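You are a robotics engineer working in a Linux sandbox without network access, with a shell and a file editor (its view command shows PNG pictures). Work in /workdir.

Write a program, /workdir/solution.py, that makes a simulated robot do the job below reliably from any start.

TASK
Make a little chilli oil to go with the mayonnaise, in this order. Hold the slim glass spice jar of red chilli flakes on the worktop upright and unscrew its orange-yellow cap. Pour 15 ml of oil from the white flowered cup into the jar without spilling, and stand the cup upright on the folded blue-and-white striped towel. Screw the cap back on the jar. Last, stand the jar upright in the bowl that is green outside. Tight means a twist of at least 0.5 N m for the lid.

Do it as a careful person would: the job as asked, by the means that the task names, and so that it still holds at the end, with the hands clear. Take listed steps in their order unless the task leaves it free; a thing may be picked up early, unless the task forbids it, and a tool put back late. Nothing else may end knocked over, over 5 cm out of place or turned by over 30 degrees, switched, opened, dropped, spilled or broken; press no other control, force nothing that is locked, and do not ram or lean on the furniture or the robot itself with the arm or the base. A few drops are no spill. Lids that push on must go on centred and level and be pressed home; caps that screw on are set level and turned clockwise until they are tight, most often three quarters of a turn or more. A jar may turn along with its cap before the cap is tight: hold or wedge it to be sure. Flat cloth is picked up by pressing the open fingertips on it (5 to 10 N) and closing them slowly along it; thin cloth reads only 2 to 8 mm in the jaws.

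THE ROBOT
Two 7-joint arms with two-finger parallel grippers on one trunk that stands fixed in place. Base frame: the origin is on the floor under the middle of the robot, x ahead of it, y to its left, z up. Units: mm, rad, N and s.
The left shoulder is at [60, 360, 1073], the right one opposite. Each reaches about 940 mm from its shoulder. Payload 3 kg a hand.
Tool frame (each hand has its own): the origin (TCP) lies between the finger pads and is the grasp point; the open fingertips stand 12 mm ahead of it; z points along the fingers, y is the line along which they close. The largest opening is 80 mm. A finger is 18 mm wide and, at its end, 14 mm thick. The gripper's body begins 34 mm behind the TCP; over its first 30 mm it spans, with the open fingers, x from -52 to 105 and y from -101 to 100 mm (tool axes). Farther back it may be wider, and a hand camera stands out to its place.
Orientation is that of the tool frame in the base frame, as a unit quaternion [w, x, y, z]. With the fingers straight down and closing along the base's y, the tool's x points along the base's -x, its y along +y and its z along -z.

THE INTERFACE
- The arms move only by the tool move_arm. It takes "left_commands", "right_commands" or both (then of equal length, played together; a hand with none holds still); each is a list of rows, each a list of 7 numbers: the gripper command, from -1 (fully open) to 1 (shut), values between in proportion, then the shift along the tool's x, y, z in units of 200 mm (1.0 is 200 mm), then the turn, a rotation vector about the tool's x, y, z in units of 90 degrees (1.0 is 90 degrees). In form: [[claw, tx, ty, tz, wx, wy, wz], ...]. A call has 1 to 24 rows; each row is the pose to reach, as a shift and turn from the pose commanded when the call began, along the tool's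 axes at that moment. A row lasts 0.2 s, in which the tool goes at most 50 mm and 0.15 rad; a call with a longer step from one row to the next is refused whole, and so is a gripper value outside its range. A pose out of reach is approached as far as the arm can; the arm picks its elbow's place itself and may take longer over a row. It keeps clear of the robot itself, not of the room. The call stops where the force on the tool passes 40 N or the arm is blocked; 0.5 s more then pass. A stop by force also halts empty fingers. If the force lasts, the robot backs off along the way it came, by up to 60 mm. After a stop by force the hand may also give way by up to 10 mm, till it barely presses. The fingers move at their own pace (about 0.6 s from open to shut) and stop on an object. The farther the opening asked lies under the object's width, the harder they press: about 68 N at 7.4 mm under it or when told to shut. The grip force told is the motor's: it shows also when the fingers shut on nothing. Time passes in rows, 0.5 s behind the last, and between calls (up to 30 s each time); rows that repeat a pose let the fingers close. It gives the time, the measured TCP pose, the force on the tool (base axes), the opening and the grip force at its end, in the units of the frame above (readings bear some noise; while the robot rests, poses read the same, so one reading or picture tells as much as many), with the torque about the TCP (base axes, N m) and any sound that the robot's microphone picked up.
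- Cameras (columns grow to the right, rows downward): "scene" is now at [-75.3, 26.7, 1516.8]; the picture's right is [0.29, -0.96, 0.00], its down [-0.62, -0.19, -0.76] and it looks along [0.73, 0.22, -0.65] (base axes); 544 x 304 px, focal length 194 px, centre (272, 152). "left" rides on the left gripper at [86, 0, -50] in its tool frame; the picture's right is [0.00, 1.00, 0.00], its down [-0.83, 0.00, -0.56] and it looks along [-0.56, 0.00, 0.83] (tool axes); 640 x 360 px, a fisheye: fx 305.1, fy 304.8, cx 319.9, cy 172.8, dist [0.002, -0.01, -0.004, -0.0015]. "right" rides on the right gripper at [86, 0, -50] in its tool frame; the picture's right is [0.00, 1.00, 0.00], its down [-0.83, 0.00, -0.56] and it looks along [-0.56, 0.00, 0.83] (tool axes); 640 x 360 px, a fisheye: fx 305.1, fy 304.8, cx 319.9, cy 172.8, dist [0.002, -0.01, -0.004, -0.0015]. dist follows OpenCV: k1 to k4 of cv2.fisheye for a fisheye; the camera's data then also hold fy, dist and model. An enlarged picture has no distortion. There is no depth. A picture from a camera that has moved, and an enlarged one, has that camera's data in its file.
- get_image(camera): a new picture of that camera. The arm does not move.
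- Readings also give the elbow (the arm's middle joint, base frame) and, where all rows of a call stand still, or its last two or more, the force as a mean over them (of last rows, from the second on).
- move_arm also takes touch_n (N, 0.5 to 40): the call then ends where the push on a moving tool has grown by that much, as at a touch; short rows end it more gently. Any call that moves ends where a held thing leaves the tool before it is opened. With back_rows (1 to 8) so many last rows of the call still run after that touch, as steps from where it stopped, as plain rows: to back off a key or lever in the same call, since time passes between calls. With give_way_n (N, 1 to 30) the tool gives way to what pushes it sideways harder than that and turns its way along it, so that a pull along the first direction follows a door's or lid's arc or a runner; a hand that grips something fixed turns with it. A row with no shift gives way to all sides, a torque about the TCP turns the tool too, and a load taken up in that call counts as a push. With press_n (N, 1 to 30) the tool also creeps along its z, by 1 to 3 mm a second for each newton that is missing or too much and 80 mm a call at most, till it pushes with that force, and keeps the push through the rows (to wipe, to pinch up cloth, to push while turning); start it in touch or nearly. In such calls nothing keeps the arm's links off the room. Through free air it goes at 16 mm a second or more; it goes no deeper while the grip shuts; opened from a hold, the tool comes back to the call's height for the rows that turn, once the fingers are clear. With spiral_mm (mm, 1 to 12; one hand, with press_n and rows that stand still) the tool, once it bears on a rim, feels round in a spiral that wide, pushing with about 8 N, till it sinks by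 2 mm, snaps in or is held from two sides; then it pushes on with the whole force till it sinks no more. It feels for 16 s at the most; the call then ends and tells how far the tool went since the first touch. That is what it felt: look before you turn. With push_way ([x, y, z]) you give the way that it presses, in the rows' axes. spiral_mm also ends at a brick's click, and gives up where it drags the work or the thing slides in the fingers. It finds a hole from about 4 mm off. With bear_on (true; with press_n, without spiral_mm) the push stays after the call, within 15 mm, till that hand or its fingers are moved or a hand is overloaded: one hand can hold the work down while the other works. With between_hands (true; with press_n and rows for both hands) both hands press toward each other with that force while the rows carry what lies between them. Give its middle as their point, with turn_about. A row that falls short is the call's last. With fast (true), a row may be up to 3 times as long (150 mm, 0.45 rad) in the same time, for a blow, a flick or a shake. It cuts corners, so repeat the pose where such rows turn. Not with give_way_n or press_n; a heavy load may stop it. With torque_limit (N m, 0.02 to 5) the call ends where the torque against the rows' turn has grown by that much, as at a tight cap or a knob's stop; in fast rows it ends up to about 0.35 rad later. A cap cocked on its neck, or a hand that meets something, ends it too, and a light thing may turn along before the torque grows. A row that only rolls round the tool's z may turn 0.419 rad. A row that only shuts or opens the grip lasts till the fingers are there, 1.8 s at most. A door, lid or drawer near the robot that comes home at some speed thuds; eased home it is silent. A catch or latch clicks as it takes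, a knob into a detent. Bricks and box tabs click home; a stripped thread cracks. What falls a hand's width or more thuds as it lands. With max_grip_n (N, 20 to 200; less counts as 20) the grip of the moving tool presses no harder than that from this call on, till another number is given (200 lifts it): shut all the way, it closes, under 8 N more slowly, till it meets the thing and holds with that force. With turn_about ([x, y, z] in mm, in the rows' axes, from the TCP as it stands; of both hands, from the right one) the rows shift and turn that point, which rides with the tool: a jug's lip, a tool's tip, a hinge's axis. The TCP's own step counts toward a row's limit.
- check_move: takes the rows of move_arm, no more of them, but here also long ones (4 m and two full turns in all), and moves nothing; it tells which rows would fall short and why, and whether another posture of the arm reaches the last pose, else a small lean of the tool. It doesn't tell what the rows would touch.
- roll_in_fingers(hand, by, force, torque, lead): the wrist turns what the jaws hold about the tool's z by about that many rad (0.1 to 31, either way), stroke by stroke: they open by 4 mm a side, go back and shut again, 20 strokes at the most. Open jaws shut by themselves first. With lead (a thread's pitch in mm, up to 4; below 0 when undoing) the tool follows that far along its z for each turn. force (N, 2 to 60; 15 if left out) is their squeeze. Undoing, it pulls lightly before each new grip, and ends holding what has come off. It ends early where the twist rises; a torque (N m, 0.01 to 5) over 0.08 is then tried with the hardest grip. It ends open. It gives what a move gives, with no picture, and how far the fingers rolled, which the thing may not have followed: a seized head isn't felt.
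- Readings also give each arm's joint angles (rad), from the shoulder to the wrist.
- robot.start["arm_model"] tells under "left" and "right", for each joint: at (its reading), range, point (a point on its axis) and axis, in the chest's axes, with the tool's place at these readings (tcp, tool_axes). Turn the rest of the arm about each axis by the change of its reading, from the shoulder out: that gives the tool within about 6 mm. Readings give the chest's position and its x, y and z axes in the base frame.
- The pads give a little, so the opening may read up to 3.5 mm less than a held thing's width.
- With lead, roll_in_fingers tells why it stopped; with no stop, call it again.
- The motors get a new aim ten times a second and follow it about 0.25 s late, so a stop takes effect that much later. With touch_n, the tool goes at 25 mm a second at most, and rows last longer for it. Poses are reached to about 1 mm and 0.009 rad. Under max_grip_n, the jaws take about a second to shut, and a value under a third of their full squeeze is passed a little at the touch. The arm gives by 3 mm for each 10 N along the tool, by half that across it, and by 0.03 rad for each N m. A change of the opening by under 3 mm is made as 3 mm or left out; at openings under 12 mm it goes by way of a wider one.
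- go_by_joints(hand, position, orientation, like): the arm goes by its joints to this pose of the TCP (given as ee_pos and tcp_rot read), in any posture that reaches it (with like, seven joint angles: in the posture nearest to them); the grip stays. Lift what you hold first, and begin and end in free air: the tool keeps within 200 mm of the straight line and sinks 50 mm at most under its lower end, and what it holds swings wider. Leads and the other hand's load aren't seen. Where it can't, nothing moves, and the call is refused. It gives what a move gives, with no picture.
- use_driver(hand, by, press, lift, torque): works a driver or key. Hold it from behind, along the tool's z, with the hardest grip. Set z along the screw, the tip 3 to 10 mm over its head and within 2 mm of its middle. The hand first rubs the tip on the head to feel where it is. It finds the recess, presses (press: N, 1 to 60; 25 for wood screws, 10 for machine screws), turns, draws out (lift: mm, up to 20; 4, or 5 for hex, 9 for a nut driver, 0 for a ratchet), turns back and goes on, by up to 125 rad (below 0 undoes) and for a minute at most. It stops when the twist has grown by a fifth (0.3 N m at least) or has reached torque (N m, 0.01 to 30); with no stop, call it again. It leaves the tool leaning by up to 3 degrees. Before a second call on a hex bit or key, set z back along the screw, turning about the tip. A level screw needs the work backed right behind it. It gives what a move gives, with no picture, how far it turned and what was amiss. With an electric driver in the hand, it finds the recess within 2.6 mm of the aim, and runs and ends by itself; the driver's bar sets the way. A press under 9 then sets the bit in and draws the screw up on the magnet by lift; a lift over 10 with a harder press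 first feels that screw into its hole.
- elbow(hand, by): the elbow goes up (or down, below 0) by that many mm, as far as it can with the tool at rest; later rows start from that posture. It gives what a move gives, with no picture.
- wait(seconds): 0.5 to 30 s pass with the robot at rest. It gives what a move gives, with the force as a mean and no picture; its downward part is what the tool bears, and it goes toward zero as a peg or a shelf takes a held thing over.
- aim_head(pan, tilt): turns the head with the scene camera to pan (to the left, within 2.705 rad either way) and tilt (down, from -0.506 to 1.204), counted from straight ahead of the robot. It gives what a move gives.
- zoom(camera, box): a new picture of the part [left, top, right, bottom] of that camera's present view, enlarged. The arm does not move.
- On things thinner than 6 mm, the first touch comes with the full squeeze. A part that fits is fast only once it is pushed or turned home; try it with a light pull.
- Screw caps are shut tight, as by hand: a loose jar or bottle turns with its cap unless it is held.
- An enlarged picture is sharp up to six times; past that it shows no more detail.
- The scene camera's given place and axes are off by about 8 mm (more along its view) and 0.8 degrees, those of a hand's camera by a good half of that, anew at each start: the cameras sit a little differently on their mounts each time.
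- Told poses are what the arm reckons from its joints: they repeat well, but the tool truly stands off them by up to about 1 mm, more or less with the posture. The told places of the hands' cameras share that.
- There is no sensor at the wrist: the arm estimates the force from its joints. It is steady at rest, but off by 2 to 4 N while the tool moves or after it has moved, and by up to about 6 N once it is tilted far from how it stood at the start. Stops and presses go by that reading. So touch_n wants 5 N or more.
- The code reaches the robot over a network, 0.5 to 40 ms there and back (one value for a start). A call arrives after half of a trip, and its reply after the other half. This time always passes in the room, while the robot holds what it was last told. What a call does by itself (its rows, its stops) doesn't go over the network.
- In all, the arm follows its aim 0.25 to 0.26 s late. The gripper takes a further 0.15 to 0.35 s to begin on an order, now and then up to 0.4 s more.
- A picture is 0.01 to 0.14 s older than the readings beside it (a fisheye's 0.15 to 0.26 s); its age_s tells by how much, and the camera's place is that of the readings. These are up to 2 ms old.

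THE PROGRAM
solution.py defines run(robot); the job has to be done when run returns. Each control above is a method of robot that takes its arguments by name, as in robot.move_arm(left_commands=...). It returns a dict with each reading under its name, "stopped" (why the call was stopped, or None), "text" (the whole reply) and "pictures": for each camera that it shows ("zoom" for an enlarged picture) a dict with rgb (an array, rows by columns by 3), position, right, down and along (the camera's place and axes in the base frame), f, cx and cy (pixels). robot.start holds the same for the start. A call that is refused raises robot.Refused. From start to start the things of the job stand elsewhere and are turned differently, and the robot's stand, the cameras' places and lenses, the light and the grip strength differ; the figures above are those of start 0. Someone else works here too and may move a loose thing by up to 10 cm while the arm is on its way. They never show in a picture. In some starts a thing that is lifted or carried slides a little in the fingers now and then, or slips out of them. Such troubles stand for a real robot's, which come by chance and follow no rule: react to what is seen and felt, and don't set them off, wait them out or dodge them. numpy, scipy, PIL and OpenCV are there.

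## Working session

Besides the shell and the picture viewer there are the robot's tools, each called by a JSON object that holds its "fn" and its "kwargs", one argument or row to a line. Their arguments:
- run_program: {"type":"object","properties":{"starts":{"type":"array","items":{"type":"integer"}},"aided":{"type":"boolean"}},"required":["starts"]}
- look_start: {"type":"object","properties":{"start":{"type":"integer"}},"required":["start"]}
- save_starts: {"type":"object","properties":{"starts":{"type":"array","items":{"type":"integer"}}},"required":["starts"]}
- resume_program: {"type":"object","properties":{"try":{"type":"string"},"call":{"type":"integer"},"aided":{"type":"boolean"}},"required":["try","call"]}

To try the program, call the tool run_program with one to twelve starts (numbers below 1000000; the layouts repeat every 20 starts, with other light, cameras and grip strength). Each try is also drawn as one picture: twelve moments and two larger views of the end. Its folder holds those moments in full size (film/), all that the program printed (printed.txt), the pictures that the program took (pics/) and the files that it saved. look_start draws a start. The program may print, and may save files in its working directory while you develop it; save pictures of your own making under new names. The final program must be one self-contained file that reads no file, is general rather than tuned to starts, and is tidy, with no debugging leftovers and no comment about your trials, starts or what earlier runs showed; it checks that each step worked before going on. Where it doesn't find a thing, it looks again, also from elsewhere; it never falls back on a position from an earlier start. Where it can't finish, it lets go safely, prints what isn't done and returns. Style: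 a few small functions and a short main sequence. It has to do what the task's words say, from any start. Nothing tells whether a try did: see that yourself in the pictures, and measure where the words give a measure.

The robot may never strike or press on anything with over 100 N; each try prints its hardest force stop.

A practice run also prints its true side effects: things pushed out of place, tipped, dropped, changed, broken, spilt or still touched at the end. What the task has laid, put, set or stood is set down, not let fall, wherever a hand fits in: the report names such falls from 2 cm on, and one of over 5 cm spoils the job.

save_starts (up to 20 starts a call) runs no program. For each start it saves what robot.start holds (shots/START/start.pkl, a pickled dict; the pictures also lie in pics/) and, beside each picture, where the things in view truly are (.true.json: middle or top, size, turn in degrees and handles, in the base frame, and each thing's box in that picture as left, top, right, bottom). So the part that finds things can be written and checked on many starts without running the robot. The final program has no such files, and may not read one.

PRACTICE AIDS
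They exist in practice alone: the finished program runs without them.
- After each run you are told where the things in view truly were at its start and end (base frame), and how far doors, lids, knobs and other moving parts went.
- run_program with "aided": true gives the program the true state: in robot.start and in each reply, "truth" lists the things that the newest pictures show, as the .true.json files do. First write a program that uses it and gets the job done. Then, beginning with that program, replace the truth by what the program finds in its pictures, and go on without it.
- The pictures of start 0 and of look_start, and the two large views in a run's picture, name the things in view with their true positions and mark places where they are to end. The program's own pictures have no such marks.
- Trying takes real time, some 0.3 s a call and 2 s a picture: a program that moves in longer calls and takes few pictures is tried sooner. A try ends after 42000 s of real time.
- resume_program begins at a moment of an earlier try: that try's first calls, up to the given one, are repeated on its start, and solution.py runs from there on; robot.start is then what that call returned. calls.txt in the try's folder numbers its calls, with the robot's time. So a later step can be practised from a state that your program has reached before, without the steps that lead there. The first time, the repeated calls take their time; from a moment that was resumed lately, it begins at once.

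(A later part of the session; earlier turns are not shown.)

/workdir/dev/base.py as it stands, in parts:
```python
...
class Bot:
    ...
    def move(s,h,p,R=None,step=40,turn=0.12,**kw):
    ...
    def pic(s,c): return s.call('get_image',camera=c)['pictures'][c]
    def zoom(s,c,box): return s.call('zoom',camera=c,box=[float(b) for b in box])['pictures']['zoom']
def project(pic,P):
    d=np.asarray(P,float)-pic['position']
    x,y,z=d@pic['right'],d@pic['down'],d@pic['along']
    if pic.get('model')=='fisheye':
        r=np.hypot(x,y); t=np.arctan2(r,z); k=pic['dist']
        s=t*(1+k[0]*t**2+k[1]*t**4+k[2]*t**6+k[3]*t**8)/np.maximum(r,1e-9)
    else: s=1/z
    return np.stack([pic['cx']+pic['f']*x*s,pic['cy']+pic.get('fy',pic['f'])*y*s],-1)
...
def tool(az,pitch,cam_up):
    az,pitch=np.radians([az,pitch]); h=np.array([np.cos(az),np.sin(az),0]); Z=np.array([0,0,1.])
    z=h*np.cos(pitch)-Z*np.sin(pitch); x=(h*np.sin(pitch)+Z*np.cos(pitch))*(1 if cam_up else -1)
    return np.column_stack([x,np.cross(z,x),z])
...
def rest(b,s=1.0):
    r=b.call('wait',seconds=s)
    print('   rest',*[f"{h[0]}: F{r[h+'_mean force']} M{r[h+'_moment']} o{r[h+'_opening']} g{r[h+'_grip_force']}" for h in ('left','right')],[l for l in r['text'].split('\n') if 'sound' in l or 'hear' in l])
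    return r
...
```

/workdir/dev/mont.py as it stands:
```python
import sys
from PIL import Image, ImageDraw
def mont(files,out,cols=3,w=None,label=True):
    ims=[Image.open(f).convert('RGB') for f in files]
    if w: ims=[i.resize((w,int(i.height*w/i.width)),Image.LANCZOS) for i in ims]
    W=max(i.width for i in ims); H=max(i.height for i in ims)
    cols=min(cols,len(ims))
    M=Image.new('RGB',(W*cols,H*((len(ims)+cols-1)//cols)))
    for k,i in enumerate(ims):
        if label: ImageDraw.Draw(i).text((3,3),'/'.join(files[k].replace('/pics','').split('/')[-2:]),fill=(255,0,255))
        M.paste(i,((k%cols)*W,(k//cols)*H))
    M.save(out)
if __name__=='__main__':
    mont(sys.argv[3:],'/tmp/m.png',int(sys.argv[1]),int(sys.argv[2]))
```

{"fn": "resume_program", "kwargs": {
  "try": "005_start1",
  "call": 93,
  "aided": true
}}

```text
start 1: the program ran to its end; ended at 137 s after 23 calls; force stops 0; side effects: flower cup tipped; flower cup is still touched; chilli flakes jar/cap is still touched; picture: runs/006_start1/film.png
truly, at the start (base frame, mm): chilli flakes jar middle [612.0, 41.0, 950.0], turned -46.0 degrees; flowered cup middle [486.0, -168.0, 943.0], turned 72.0 degrees; folded tea towel middle [526.0, 390.0, 908.0], turned 119.0 degrees; dip bowl top [425.0, -448.0, 908.0], turned 28.0 degrees; lid middle [612.0, 41.0, 994.0], turned -46.0 degrees; speed dial middle [782.0, -391.0, 1269.0], turned to 0.0 degrees (shut 0.0, open 160.0); kitchen scale tare button middle [734.0, 55.0, 919.0], slid to -0.0 (shut 0.0, open 2.0); stick blender middle [769.0, -396.0, 1171.0], turned -70.0 degrees; kitchen scale middle [820.0, 110.0, 909.0], turned -90.0 degrees; kettle lid middle [976.0, 364.0, 1115.0], turned to -0.0 degrees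 (shut 0.0, open 82.0); kettle switch middle [902.0, 282.0, 938.0], turned to 0.0 degrees (shut 0.0, open 14.0)
truly, at the end (base frame, mm): chilli flakes jar middle [612.0, 41.0, 950.0], turned -46.0 degrees; flowered cup middle [629.0, 104.0, 1020.0], turned 37.0 degrees; folded tea towel middle [526.0, 390.0, 908.0], turned 119.0 degrees; dip bowl top [425.0, -448.0, 908.0], turned 28.0 degrees; lid middle [469.0, -59.0, 1051.0], turned -21.0 degrees; kitchen scale tare button middle [734.0, 55.0, 919.0], slid to -0.0 (shut 0.0, open 2.0); kitchen scale middle [820.0, 110.0, 909.0], turned -90.0 degrees; blender plug middle [870.0, -90.0, 952.0], turned -90.0 degrees; kettle switch middle [902.0, 282.0, 938.0], turned to 0.0 degrees (shut 0.0, open 14.0); socket switch middle [891.0, -157.0, 952.0], turned to 9.0 degrees (shut -9.0, open 9.0); top drawer middle [529.0, -335.0, 780.0], slid to 0.0 (shut 0.0, open 475.0); green bowl middle [425.0, -448.0, 934.0], turned 28.0 degrees; kettle middle [985.0, 337.0, 1014.0], turned -70.0 degrees
truly, parts that move: speed dial turns from 0 (shut) to 160 (open) degrees: 0 at the start, 0 to 0 on the way, 0 at the end; kitchen scale tare button slides from 0 (shut) to 2 (open) mm: -0 at the start, -0 to -0 on the way, -0 at the end; kettle lid turns from 0 (shut) to 82 (open) degrees: -0 at the start, -0 to -0 on the way, -0 at the end; kettle switch turns from 0 (shut) to 14 (open) degrees: 0 at the start, 0 to 0 on the way, 0 at the end; socket switch turns from -9 (shut) to 9 (open) degrees: 9 at the start, 9 to 9 on the way, 9 at the end; top drawer slides from 0 (shut) to 475 (open) mm: 0 at the start, 0 to 0 on the way, 0 at the end; blender turbo key slides from 0 (shut) to 2 (open) mm: -0 at the start, -0 to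 -0 on the way, -0 at the end; blender on key slides from 0 (shut) to 2 (open) mm: -0 at the start, -0 to -0 on the way, -0 at the end
right move [ 520 -330 1130] err [ 0.4 -0.1 -0.7] [ 0.07 -0.02 -0.23] F [1.2, 0.5, -2.6] q [-0.01, -0.37, -0.183, 2.445, 0.923, 1.103, -1.864] None
left move [ 496.9 -174.7 1005. ] err [-0.7 -0.8  0.3] [-0.08  0.09 -0.21] F [-2.7, 0.1, 0.4] q [0.447, 0.361, 0.443, 1.96, 1.002, 0.429, 1.539] None
left move [ 496.9 -174.7  971. ] err [-0.1  0.6  0.3] [-0.08  0.12  0.3 ] F [-0.1, -0.9, 4.3] q [0.436, 0.424, 0.466, 1.962, 1.063, 0.372, 1.456] None
left grip 1 74.7 67.5 [0.4, -1.3, 3.3] None
   rest l: F[0.19, -0.98, 3.36] M[0.34, -0.04, 0.03] o74.7 g68.1 r: F[0.11, 1.06, -2.2] M[-0.15, -0.2, 0.15] o38.7 g67.8 []
   truth flowered cup [486.0, -168.0, 943.0] yaw 72.0 tilt 0 {}
left move [ 496.9 -174.7  995. ] err [ 0.1 -0.6 -0.3] [-0.    0.01 -0.18] F [-1.3, -2.5, -2.3] q [0.447, 0.382, 0.447, 1.96, 1.016, 0.414, 1.518] None
   rest l: F[-1.3, -2.5, -2.2] M[0.12, -0.23, 0.09] o74.7 g68.4 r: F[0.13, 0.76, -2.06] M[-0.14, -0.22, 0.15] o38.7 g67.7 []
   truth flowered cup [487.0, -169.0, 966.0] yaw 71.0 tilt 0 {}
left move [ 496.9 -174.7 1100. ] err [ 0.4 -0.3 -0.2] [ 0.03  0.04 -0.11] F [-0.6, -3.1, -2.9] q [0.463, 0.218, 0.393, 1.918, 0.853, 0.576, 1.761] None
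left move [ 629.3   78.2 1096. ] err [-0.9  0.5  1.1] [ 0.03 -0.07  0.1 ] F [-0.8, -2.0, -1.2] q [0.082, 0.326, 0.194, 1.663, 0.724, 1.377, 1.178] None
left move [ 630.2   80.  1076.4] err [ 0.5  0.6 -0.4] [-0.08 -0.06  0.05] F [-1.2, -0.8, -1.2] q [0.258, 0.271, 0.143, 1.71, 0.243, 1.182, 1.438] None
left move [ 628.9   77.3 1041.3] err [ 0.3 -0.2 -0.1] [-0.19 -0.12 -0.07] F [0.1, -0.3, -2.1] q [0.36, 0.288, 0.112, 1.766, -0.035, 1.086, 1.616] None
   truth flowered cup [630.0, 104.0, 1025.0] yaw 40.0 tilt 45 {}
left move [ 628.3   75.9 1033.3] err [-0.3 -0.5  0.4] [ 0.26  0.14 -0.09] F [-0.3, 0.3, -0.8] q [0.398, 0.3, 0.099, 1.766, -0.134, 1.089, 1.689] None
   truth flowered cup [629.0, 104.0, 1020.0] yaw 37.0 tilt 50 {}
right move [ 470  -60 1050] err [-0.9  0.5  2. ] [0.25 0.23 0.07] F [1.1, -0.6, -0.3] q [-0.243, -0.237, 1.033, 2.36, 2.449, -0.086, -2.128] None
```

```bash
cd /workdir; ls runs/006_start1/pics | grep png | tr '\n' ' '; python3 dev/mont.py 3 500 $(ls runs/006_start1/pics/*zoom.png ) $(ls runs/006_start1/pics/*left.png | tail -3); tail -1 runs/006_start1/calls.txt
```

```text
118_left.png 121_zoom.png 125_zoom.png 130_left.png 132_left.png 134_left.png 135_scene.png 136_zoom.png 138_right.png 139_zoom.png 116 136.8 s zoom
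```

View /tmp/m.png

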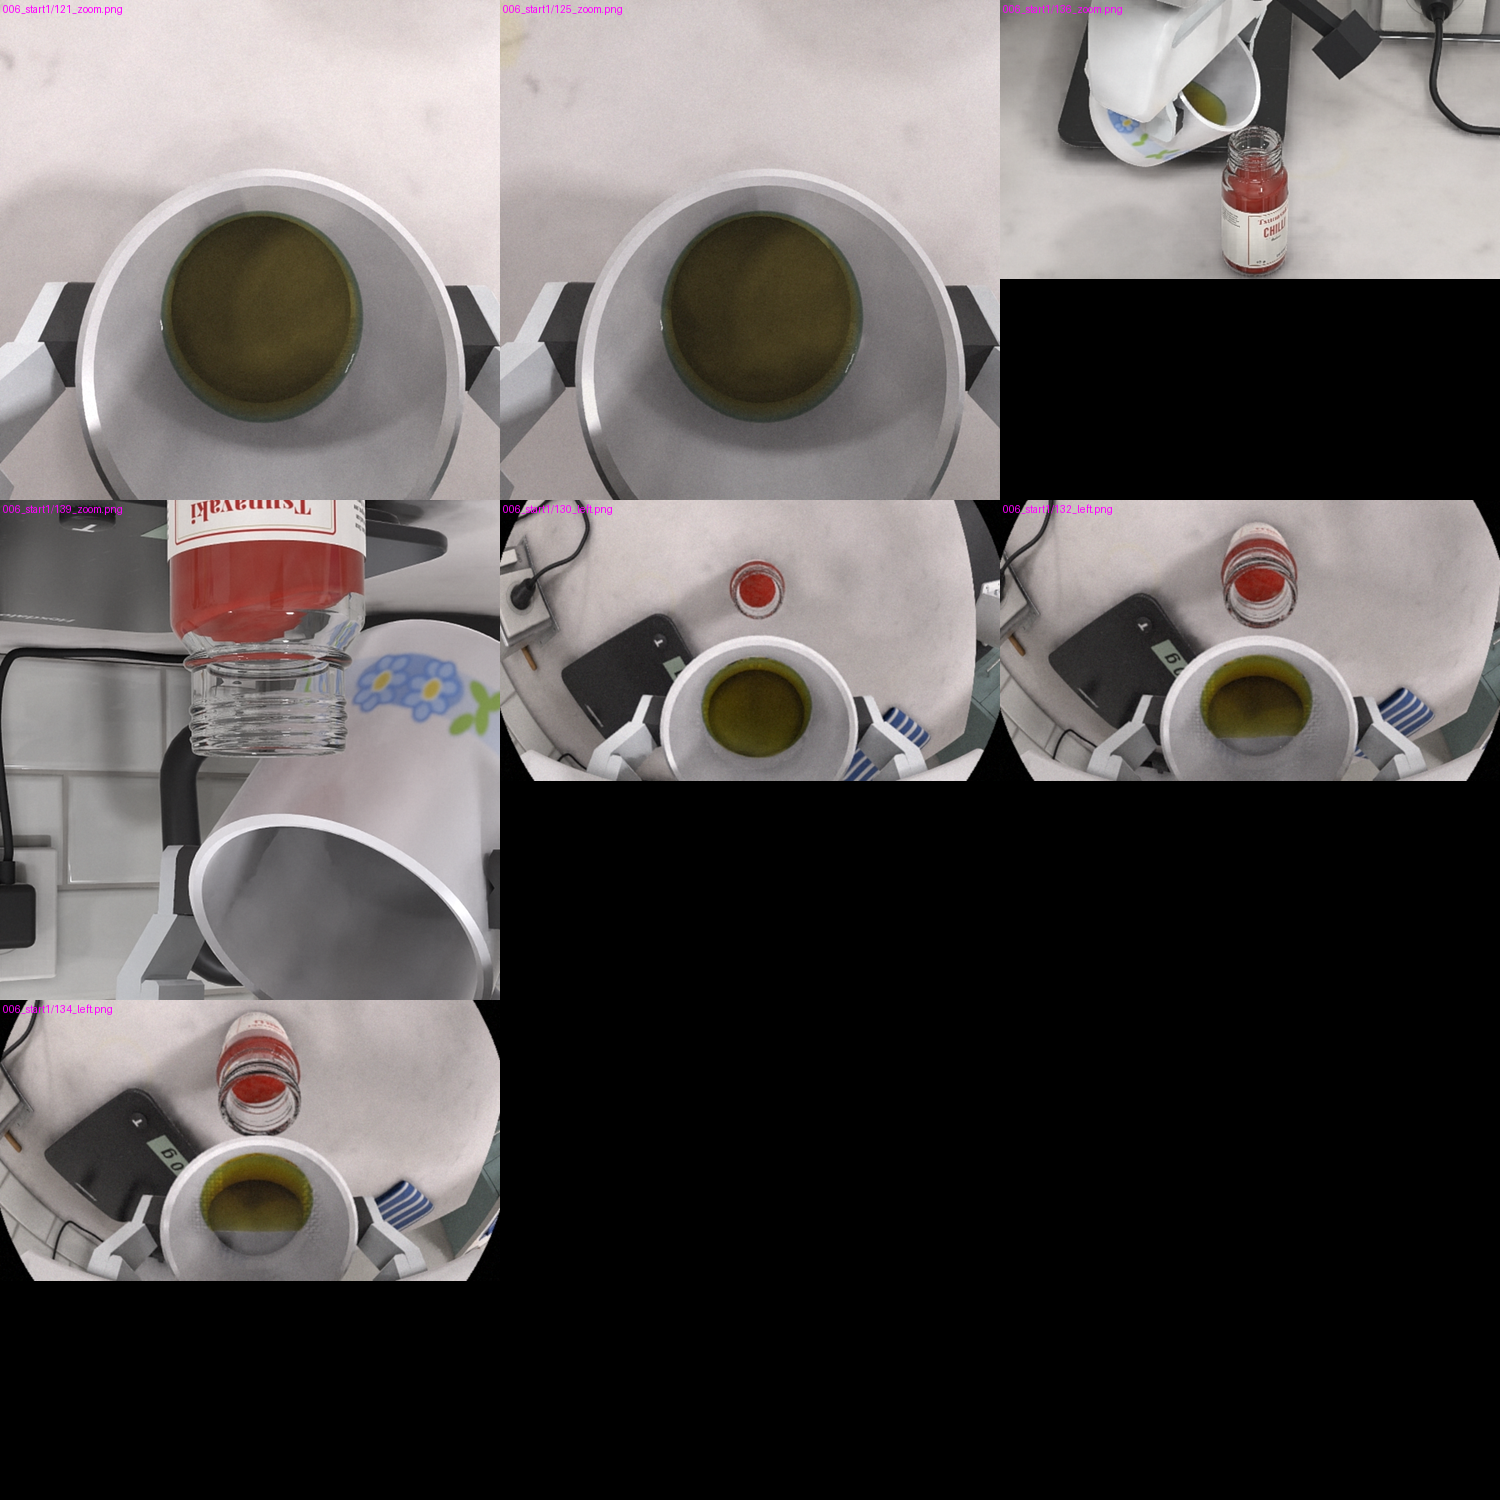

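```bash
cd /workdir; cat >> dev/base.py <<'E'
def zoomat(b,c,P,half,p=None):
    p=p or b.pic(c); u=project(p,P); H,W=p['rgb'].shape[:2]
    u=np.clip(u,[half,half],[W-half,H-half]); return b.zoom(c,[u[0]-half,u[1]-half,u[0]+half,u[1]+half])
E
cat > solution.py <<'E'
import sys, os
sys.path.insert(0,'/workdir')
from dev.base import *
def run(robot):
    b=Bot(robot); b.claw={'left':1,'right':1}
    G=tool(-90,45,True)
    az=-115; h=np.array([np.cos(np.radians(az)),np.sin(np.radians(az)),0])
    lip=G.T@np.array([0,-37,14.])
    mouth=np.array([612,41,1000.])
    def at(tilt,up,back=4):
        R=tool(az,45+tilt,True); return mouth-back*h+[0,0,up]-R@lip,R
    pr=b.pic('right')
    for t in (56,59,61,63,65,66,67,68):
        b.move('left',*at(t,12),step=20,turn=.01)
        print('clock',b.last['clock'],b.last['text'].split('\n')[-1])
        b.zoom('left',[220,70,440,330]); zoomat(b,'right',mouth+[0,0,-5],45,pr)
        rest(b,2)
    b.zoom('left',[220,70,440,330]); zoomat(b,'right',mouth+[0,0,-5],45,pr)
    rest(b,10)
    b.zoom('left',[220,70,440,330]); zoomat(b,'right',mouth+[0,0,-5],45,pr)
E
```

```text
(no output)
```

{"fn": "resume_program", "kwargs": {
  "try": "006_start1",
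  "call": 116,
  "aided": true
}}

```text
start 1: the program ran to its end; ended at 179 s after 38 calls; force stops 0; side effects: flower cup tipped; flower cup is still touched; picture: runs/007_start1/film.png
truly, at the start (base frame, mm): chilli flakes jar middle [612.0, 41.0, 950.0], turned -46.0 degrees; flowered cup middle [486.0, -168.0, 943.0], turned 72.0 degrees; folded tea towel middle [526.0, 390.0, 908.0], turned 119.0 degrees; dip bowl top [425.0, -448.0, 908.0], turned 28.0 degrees; lid middle [612.0, 41.0, 994.0], turned -46.0 degrees; speed dial middle [782.0, -391.0, 1269.0], turned to 0.0 degrees (shut 0.0, open 160.0); kitchen scale tare button middle [734.0, 55.0, 919.0], slid to -0.0 (shut 0.0, open 2.0); stick blender middle [769.0, -396.0, 1171.0], turned -70.0 degrees; kitchen scale middle [820.0, 110.0, 909.0], turned -90.0 degrees; kettle lid middle [976.0, 364.0, 1115.0], turned to -0.0 degrees (shut 0.0, open 82.0); kettle switch middle [902.0, 282.0, 938.0], turned to 0.0 degrees (shut 0.0, open 14.0)
truly, at the end (base frame, mm): chilli flakes jar middle [612.0, 41.0, 950.0], turned -46.0 degrees; flowered cup middle [627.0, 98.0, 1030.0], turned 35.0 degrees; folded tea towel middle [526.0, 390.0, 908.0], turned 119.0 degrees; dip bowl top [425.0, -448.0, 908.0], turned 28.0 degrees; lid middle [524.0, -103.0, 909.0], turned -16.0 degrees; kitchen scale tare button middle [734.0, 55.0, 919.0], slid to -0.0 (shut 0.0, open 2.0); kitchen scale middle [820.0, 110.0, 909.0], turned -90.0 degrees; blender plug middle [870.0, -90.0, 952.0], turned -90.0 degrees; socket switch middle [891.0, -157.0, 952.0], turned to 9.0 degrees (shut -9.0, open 9.0); top drawer middle [529.0, -335.0, 780.0], slid to 0.0 (shut 0.0, open 475.0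); green bowl middle [425.0, -448.0, 934.0], turned 28.0 degrees; blender shaft middle [721.0, -414.0, 1000.0], turned -71.0 degrees; blending beaker middle [693.0, -423.0, 977.0], turned -90.0 degrees; stick blender middle [770.0, -399.0, 1171.0], turned -71.0 degrees
truly, parts that move: speed dial turns from 0 (shut) to 160 (open) degrees: 0 at the start, 0 to 0 on the way, 0 at the end; kitchen scale tare button slides from 0 (shut) to 2 (open) mm: -0 at the start, -0 to -0 on the way, -0 at the end; kettle lid turns from 0 (shut) to 82 (open) degrees: -0 at the start, -0 to -0 on the way, -0 at the end; kettle switch turns from 0 (shut) to 14 (open) degrees: 0 at the start, 0 to 0 on the way, 0 at the end; socket switch turns from -9 (shut) to 9 (open) degrees: 9 at the start, 9 to 9 on the way, 9 at the end; top drawer slides from 0 (shut) to 475 (open) mm: 0 at the start, 0 to 0 on the way, 0 at the end; second drawer slides from 0 (shut) to 475 (open) mm: 0 at the start, 0 to 0 on the way, 0 at the end
]
   rest l: F[-2.03, 0.16, -0.77] M[-0.13, -0.22, 0.03] o73.8 g62.5 r: F[0.37, -0.31, -0.46] M[-0.17, -0.01, 0.04] o0.0 g50.0 []
left move [ 626.8   72.8 1036.5] err [0.4 0.8 0.2] [ 0.08 -0.25  0.05] F [-0.4, -0.3, -2.0] q [0.463, 0.304, 0.075, 1.758, -0.298, 1.121, 1.808] None
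clock 143.8 head pan, tilt: [0.047, 0.696]
   rest l: F[-0.85, 0.34, -1.68] M[-0.28, -0.16, -0.03] o73.8 g61.6 r: F[0.59, 0.39, -0.26] M[-0.23, 0.0, 0.03] o0.0 g50.6 []
left move [ 626.4   72.  1037.6] err [-0.3 -0.1  0.1] [-0.17  0.07  0.1 ] F [-0.5, -0.3, -0.4] q [0.478, 0.309, 0.072, 1.747, -0.328, 1.14, 1.829] None
clock 147.7 head pan, tilt: [0.047, 0.696]
   rest l: F[-0.54, -0.25, -0.38] M[-0.15, -0.14, -0.03] o73.8 g61.8 r: F[0.82, -0.38, 0.21] M[-0.21, 0.03, 0.1] o0.0 g50.8 []
left move [ 626.1   71.2 1038.6] err [-0.1  0.  -0. ] [ 0.25 -0.1  -0.32] F [-1.0, -0.6, 0.1] q [0.494, 0.314, 0.068, 1.742, -0.37, 1.154, 1.852] None
clock 151.5 head pan, tilt: [0.047, 0.696]
   rest l: F[-1.09, -0.58, 0.01] M[-0.09, -0.11, 0.07] o73.8 g62.0 r: F[0.82, -0.36, 0.22] M[-0.19, 0.02, 0.12] o0.0 g50.1 []
left move [ 625.7   70.3 1039.6] err [ 0.   0.  -0.4] [0.09 0.35 0.34] F [-1.2, 1.0, -1.1] q [0.508, 0.323, 0.063, 1.728, -0.394, 1.178, 1.876] None
clock 155.4 head pan, tilt: [0.047, 0.696]
   rest l: F[-0.93, 0.97, -1.53] M[-0.29, -0.07, 0.07] o73.8 g62.1 r: F[-0.06, 0.03, -0.18] M[-0.12, -0.06, -0.01] o0.0 g50.3 []
left move [ 625.5   69.9 1040.1] err [ 0.2 -0.5 -0.1] [-0.36 -0.28  0.01] F [-0.4, 1.4, -1.1] q [0.515, 0.316, 0.061, 1.737, -0.415, 1.166, 1.888] None
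clock 159.0 head pan, tilt: [0.047, 0.696]
   rest l: F[-0.37, 1.38, -1.07] M[-0.39, 0.08, -0.01] o73.8 g61.8 r: F[0.87, 0.42, -0.81] M[-0.13, -0.03, 0.03] o0.0 g50.4 []
left move [ 625.2   69.4 1040.6] err [-0.4  0.3  0. ] [ 0.27 -0.1  -0.04] F [-0.6, 1.8, -1.5] q [0.525, 0.321, 0.059, 1.73, -0.438, 1.187, 1.901] None
clock 162.7 head pan, tilt: [0.047, 0.696]
   rest l: F[-0.18, 1.42, -1.61] M[-0.43, 0.05, 0.0] o73.8 g62.0 r: F[0.87, 0.46, -0.79] M[-0.13, -0.04, 0.02] o0.0 g50.5 []
left move [ 625.    69.  1041.1] err [ 0.1 -0.4 -0.2] [-0.28  0.39  0.06] F [-0.2, 1.7, -1.6] q [0.527, 0.326, 0.059, 1.721, -0.442, 1.196, 1.902] None
clock 166.1 head pan, tilt: [0.047, 0.696]
   rest l: F[-0.18, 1.72, -1.57] M[-0.42, 0.09, -0.01] o73.8 g61.9 r: F[0.86, 0.47, -0.76] M[-0.14, -0.03, 0.02] o0.0 g50.1 []
   rest l: F[-0.15, 1.73, -1.56] M[-0.43, 0.09, 0.01] o73.8 g62.9 r: F[0.88, 0.51, -0.7] M[-0.15, -0.01, 0.02] o0.0 g49.9 []
```

```bash
cd /workdir; head -8 runs/007_start1/printed.txt | cut -c1-260; sed -n '90,122p' runs/007_start1/calls.txt | tr '\n' ';'; ls runs/007_start1/pics | grep png | tr '\n' ' '; python3 dev/mont.py 6 300 $(ls runs/007_start1/pics/*.png )
```

```text
left move [ 627.3   73.9 1034.8] err [ 0.3 -0.6  0.4] [0.06 0.01 0.05] F [-2.1, 0.2, -0.8] q [0.442, 0.305, 0.084, 1.758, -0.241, 1.108, 1.768] None
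clock 139.6 head pan, tilt: [0.047, 0.696]
   rest l: F[-2.03, 0.16, -0.77] M[-0.13, -0.22, 0.03] o73.8 g62.5 r: F[0.37, -0.31, -0.46] M[-0.17, -0.01, 0.04] o0.0 g50.0 []
left move [ 626.8   72.8 1036.5] err [0.4 0.8 0.2] [ 0.08 -0.25  0.05] F [-0.4, -0.3, -2.0] q [0.463, 0.304, 0.075, 1.758, -0.298, 1.121, 1.808] None
clock 143.8 head pan, tilt: [0.047, 0.696]
   rest l: F[-0.85, 0.34, -1.68] M[-0.28, -0.16, -0.03] o73.8 g61.6 r: F[0.59, 0.39, -0.26] M[-0.23, 0.0, 0.03] o0.0 g50.6 []
left move [ 626.4   72.  1037.6] err [-0.3 -0.1  0.1] [-0.17  0.07  0.1 ] F [-0.5, -0.3, -0.4] q [0.478, 0.309, 0.072, 1.747, -0.328, 1.14, 1.829] None
clock 147.7 head pan, tilt: [0.047, 0.696]
90 113.0 s move_arm;91 113.0 s get_image;92 113.0 s zoom;93 114.1 s move_arm;94 116.0 s move_arm;95 116.7 s move_arm;96 118.5 s move_arm;97 118.5 s get_image;98 120.0 s move_arm;99 121.5 s wait;100 121.5 s zoom;101 122.6 s move_arm;102 124.1 s wait;103 124.1 s zoom;104 125.9 s move_arm;105 129.4 s move_arm;106 131.7 s move_arm;107 131.7 s get_image;108 133.2 s move_arm;109 133.2 s get_image;110 134.5 s move_arm;111 134.5 s get_image;112 134.5 s get_image;113 134.6 s zoom;114 136.8 s move_arm;115 136.8 s get_image;116 136.8 s zoom;117 136.8 s get_image;118 139.6 s move_arm;119 139.6 s zoom;120 139.6 s zoom;121 142.1 s wait;122 143.8 s move_arm;141_zoom.png 142_right.png 144_zoom.png 145_zoom.png 148_zoom.png 149_zoom.png 153_zoom.png 154_zoom.png 157_zoom.png 158_zoom.png 162_zoom.png 163_zoom.png 166_zoom.png 167_zoom.png 171_zoom.png 172_zoom.png 175_zoom.png 176_zoom.png 178_zoom.png 179_zoom.png 182_zoom.png 183_zoom.png 
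```

View /tmp/m.png

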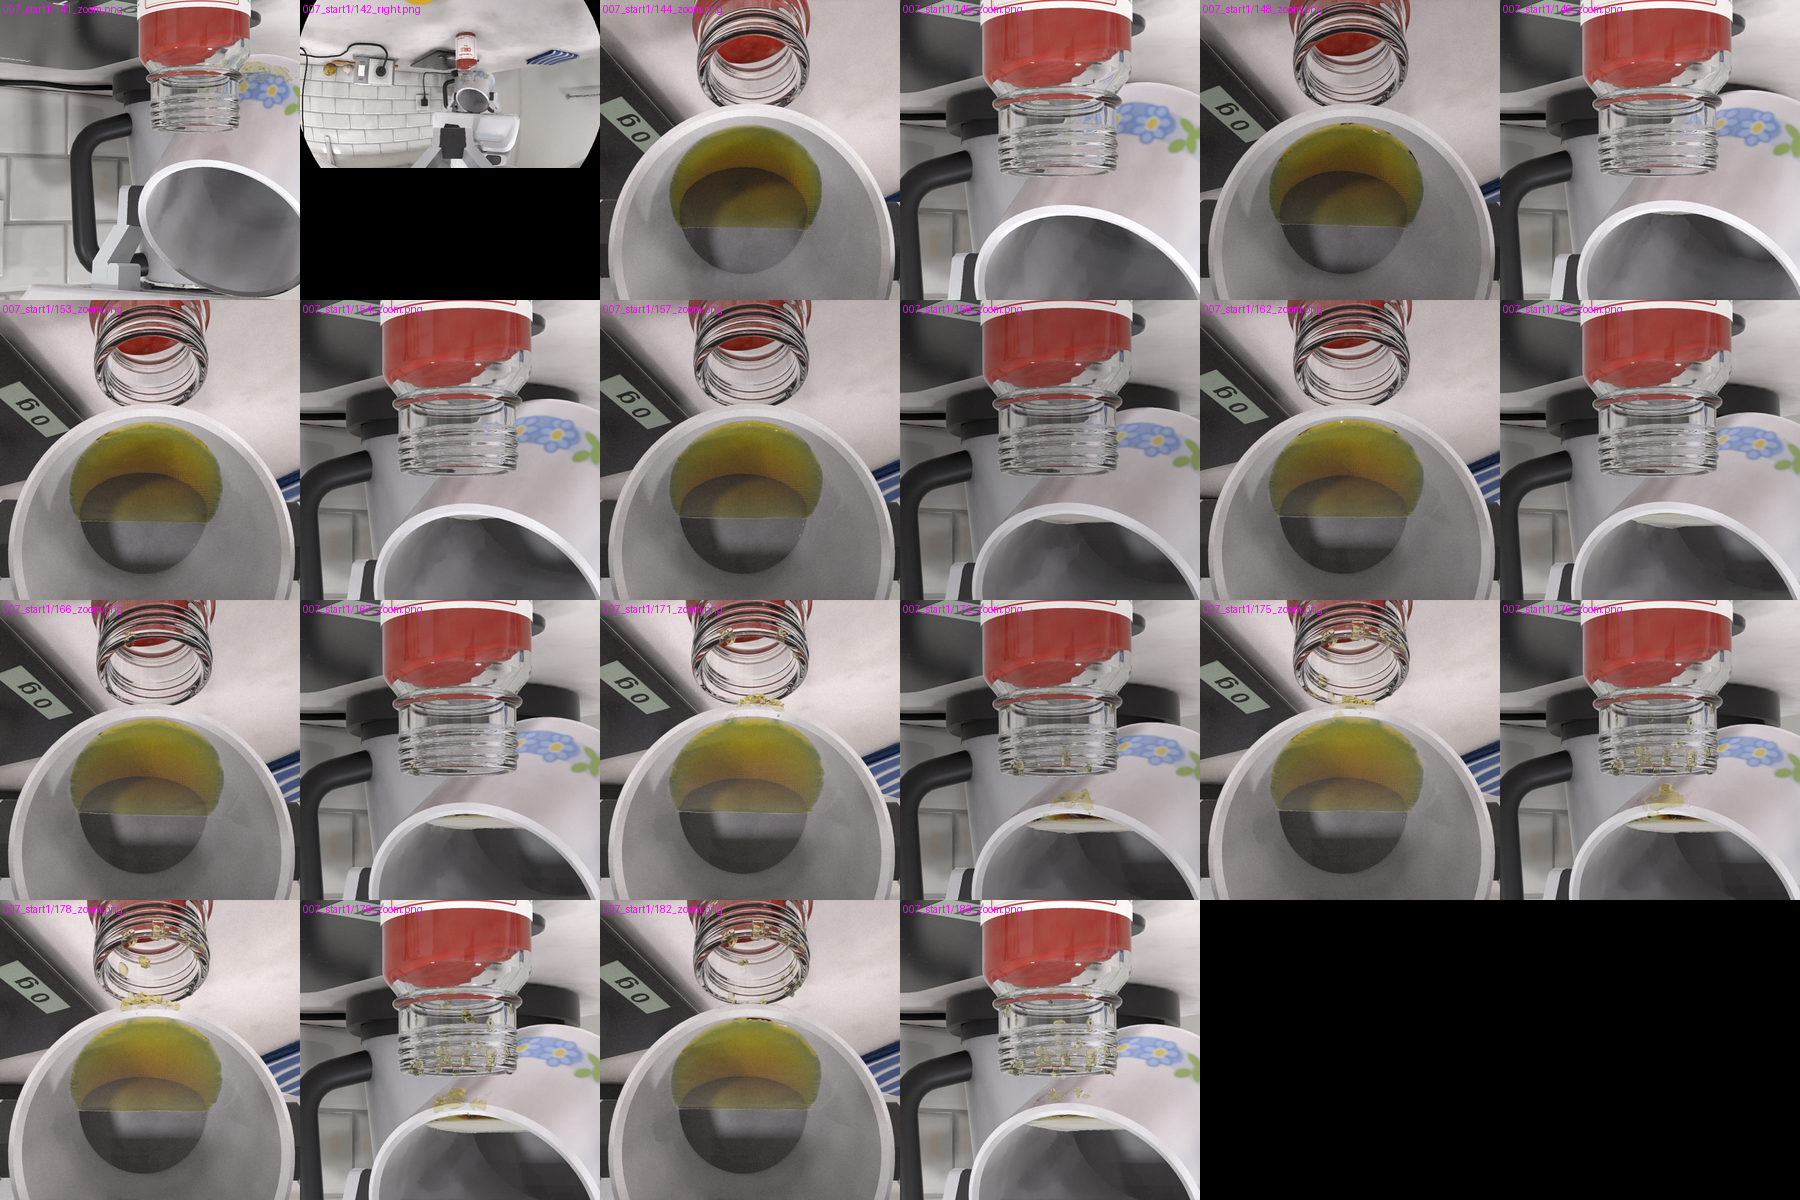

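```bash
cd /workdir; python3 dev/mont.py 2 0 runs/007_start1/pics/{178,179,182,183}_zoom.png; ls runs/007_start1/film; diff <(cut -d' ' -f1,2 runs/006_start1/calls.txt) <(cut -d' ' -f1,2 runs/007_start1/calls.txt) | head; diff <(cut -d' ' -f1,2 runs/005_start1/calls.txt) <(cut -d' ' -f1,2 runs/006_start1/calls.txt) | head -8
```

```text
00_113s.png
01_120s.png
02_120s.png
03_129s.png
04_137s.png
05_146s.png
06_146s.png
07_154s.png
08_163s.png
09_179s.png
10_179s.png
11_179s.png
116a117,154
> 117 136.8
> 118 139.6
> 119 139.6
> 120 139.6
> 121 142.1
> 122 143.8
> 123 143.8
> 124 143.8
> 125 146.4
79,94c79,116
< 79 105.3
< 80 106.4
< 81 106.4
< 82 106.5
< 83 106.5
< 84 107.6
< 85 109.3
```

View /tmp/m.png

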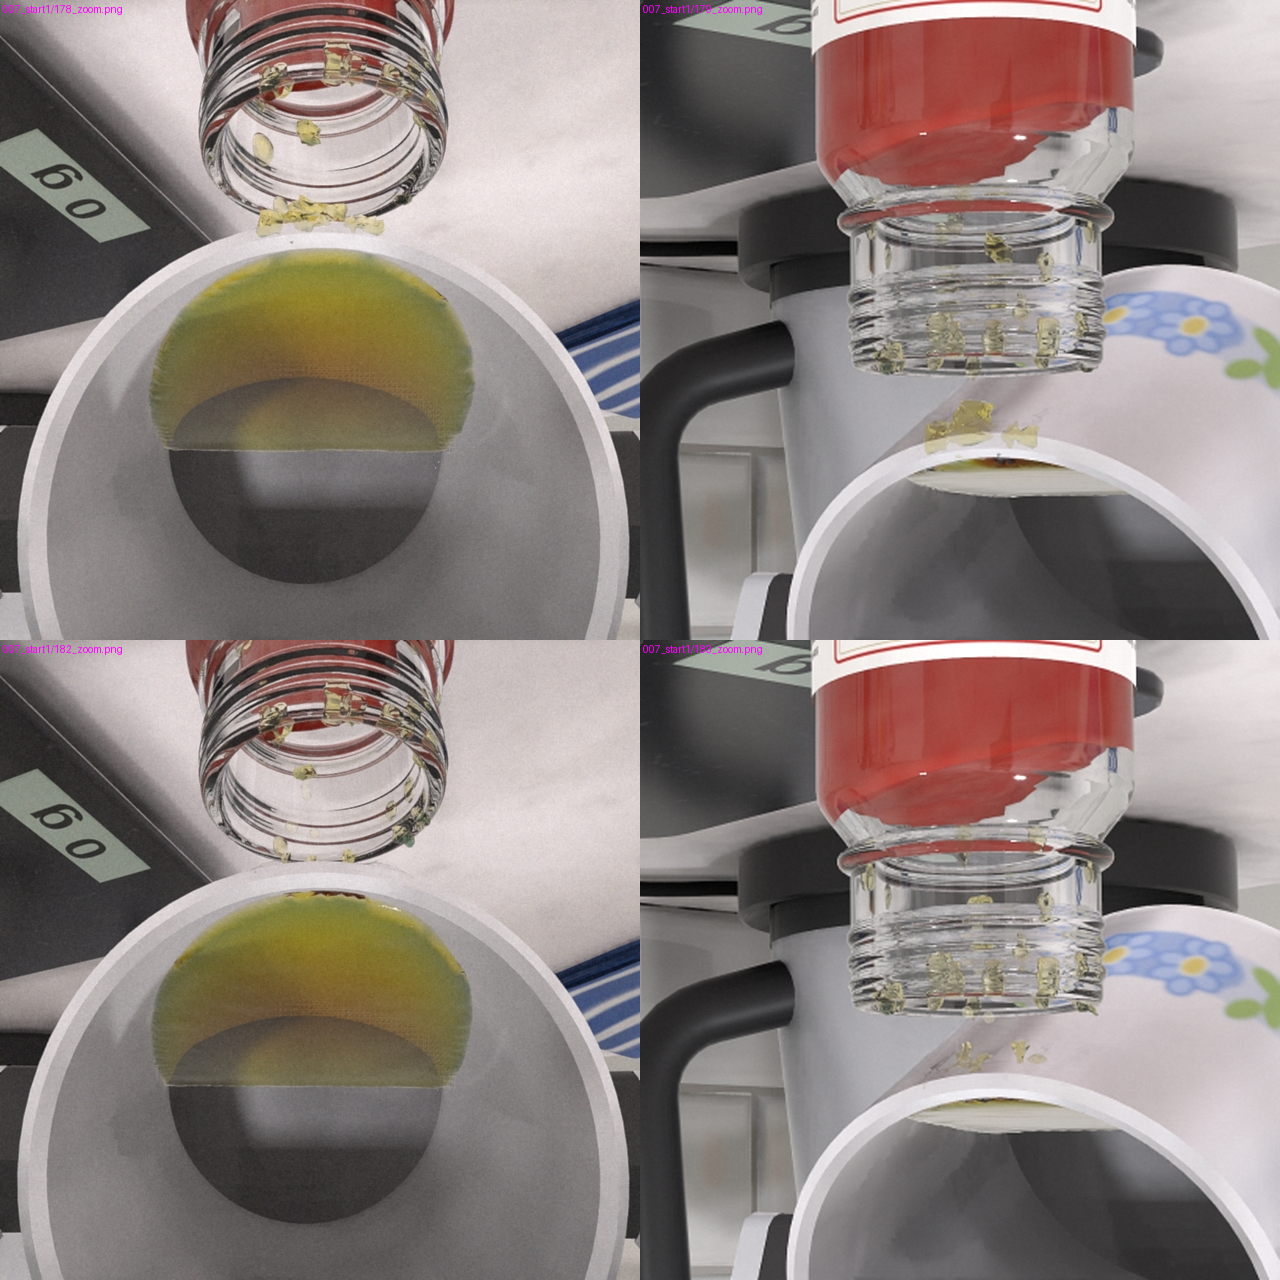

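```bash
cd /workdir
python3 dev/mont.py 3 0 runs/007_start1/film/0{0,1,3,4}*.png runs/007_start1/pics/142_right.png runs/006_start1/pics/138_right.png
```

```text
(no output)
```

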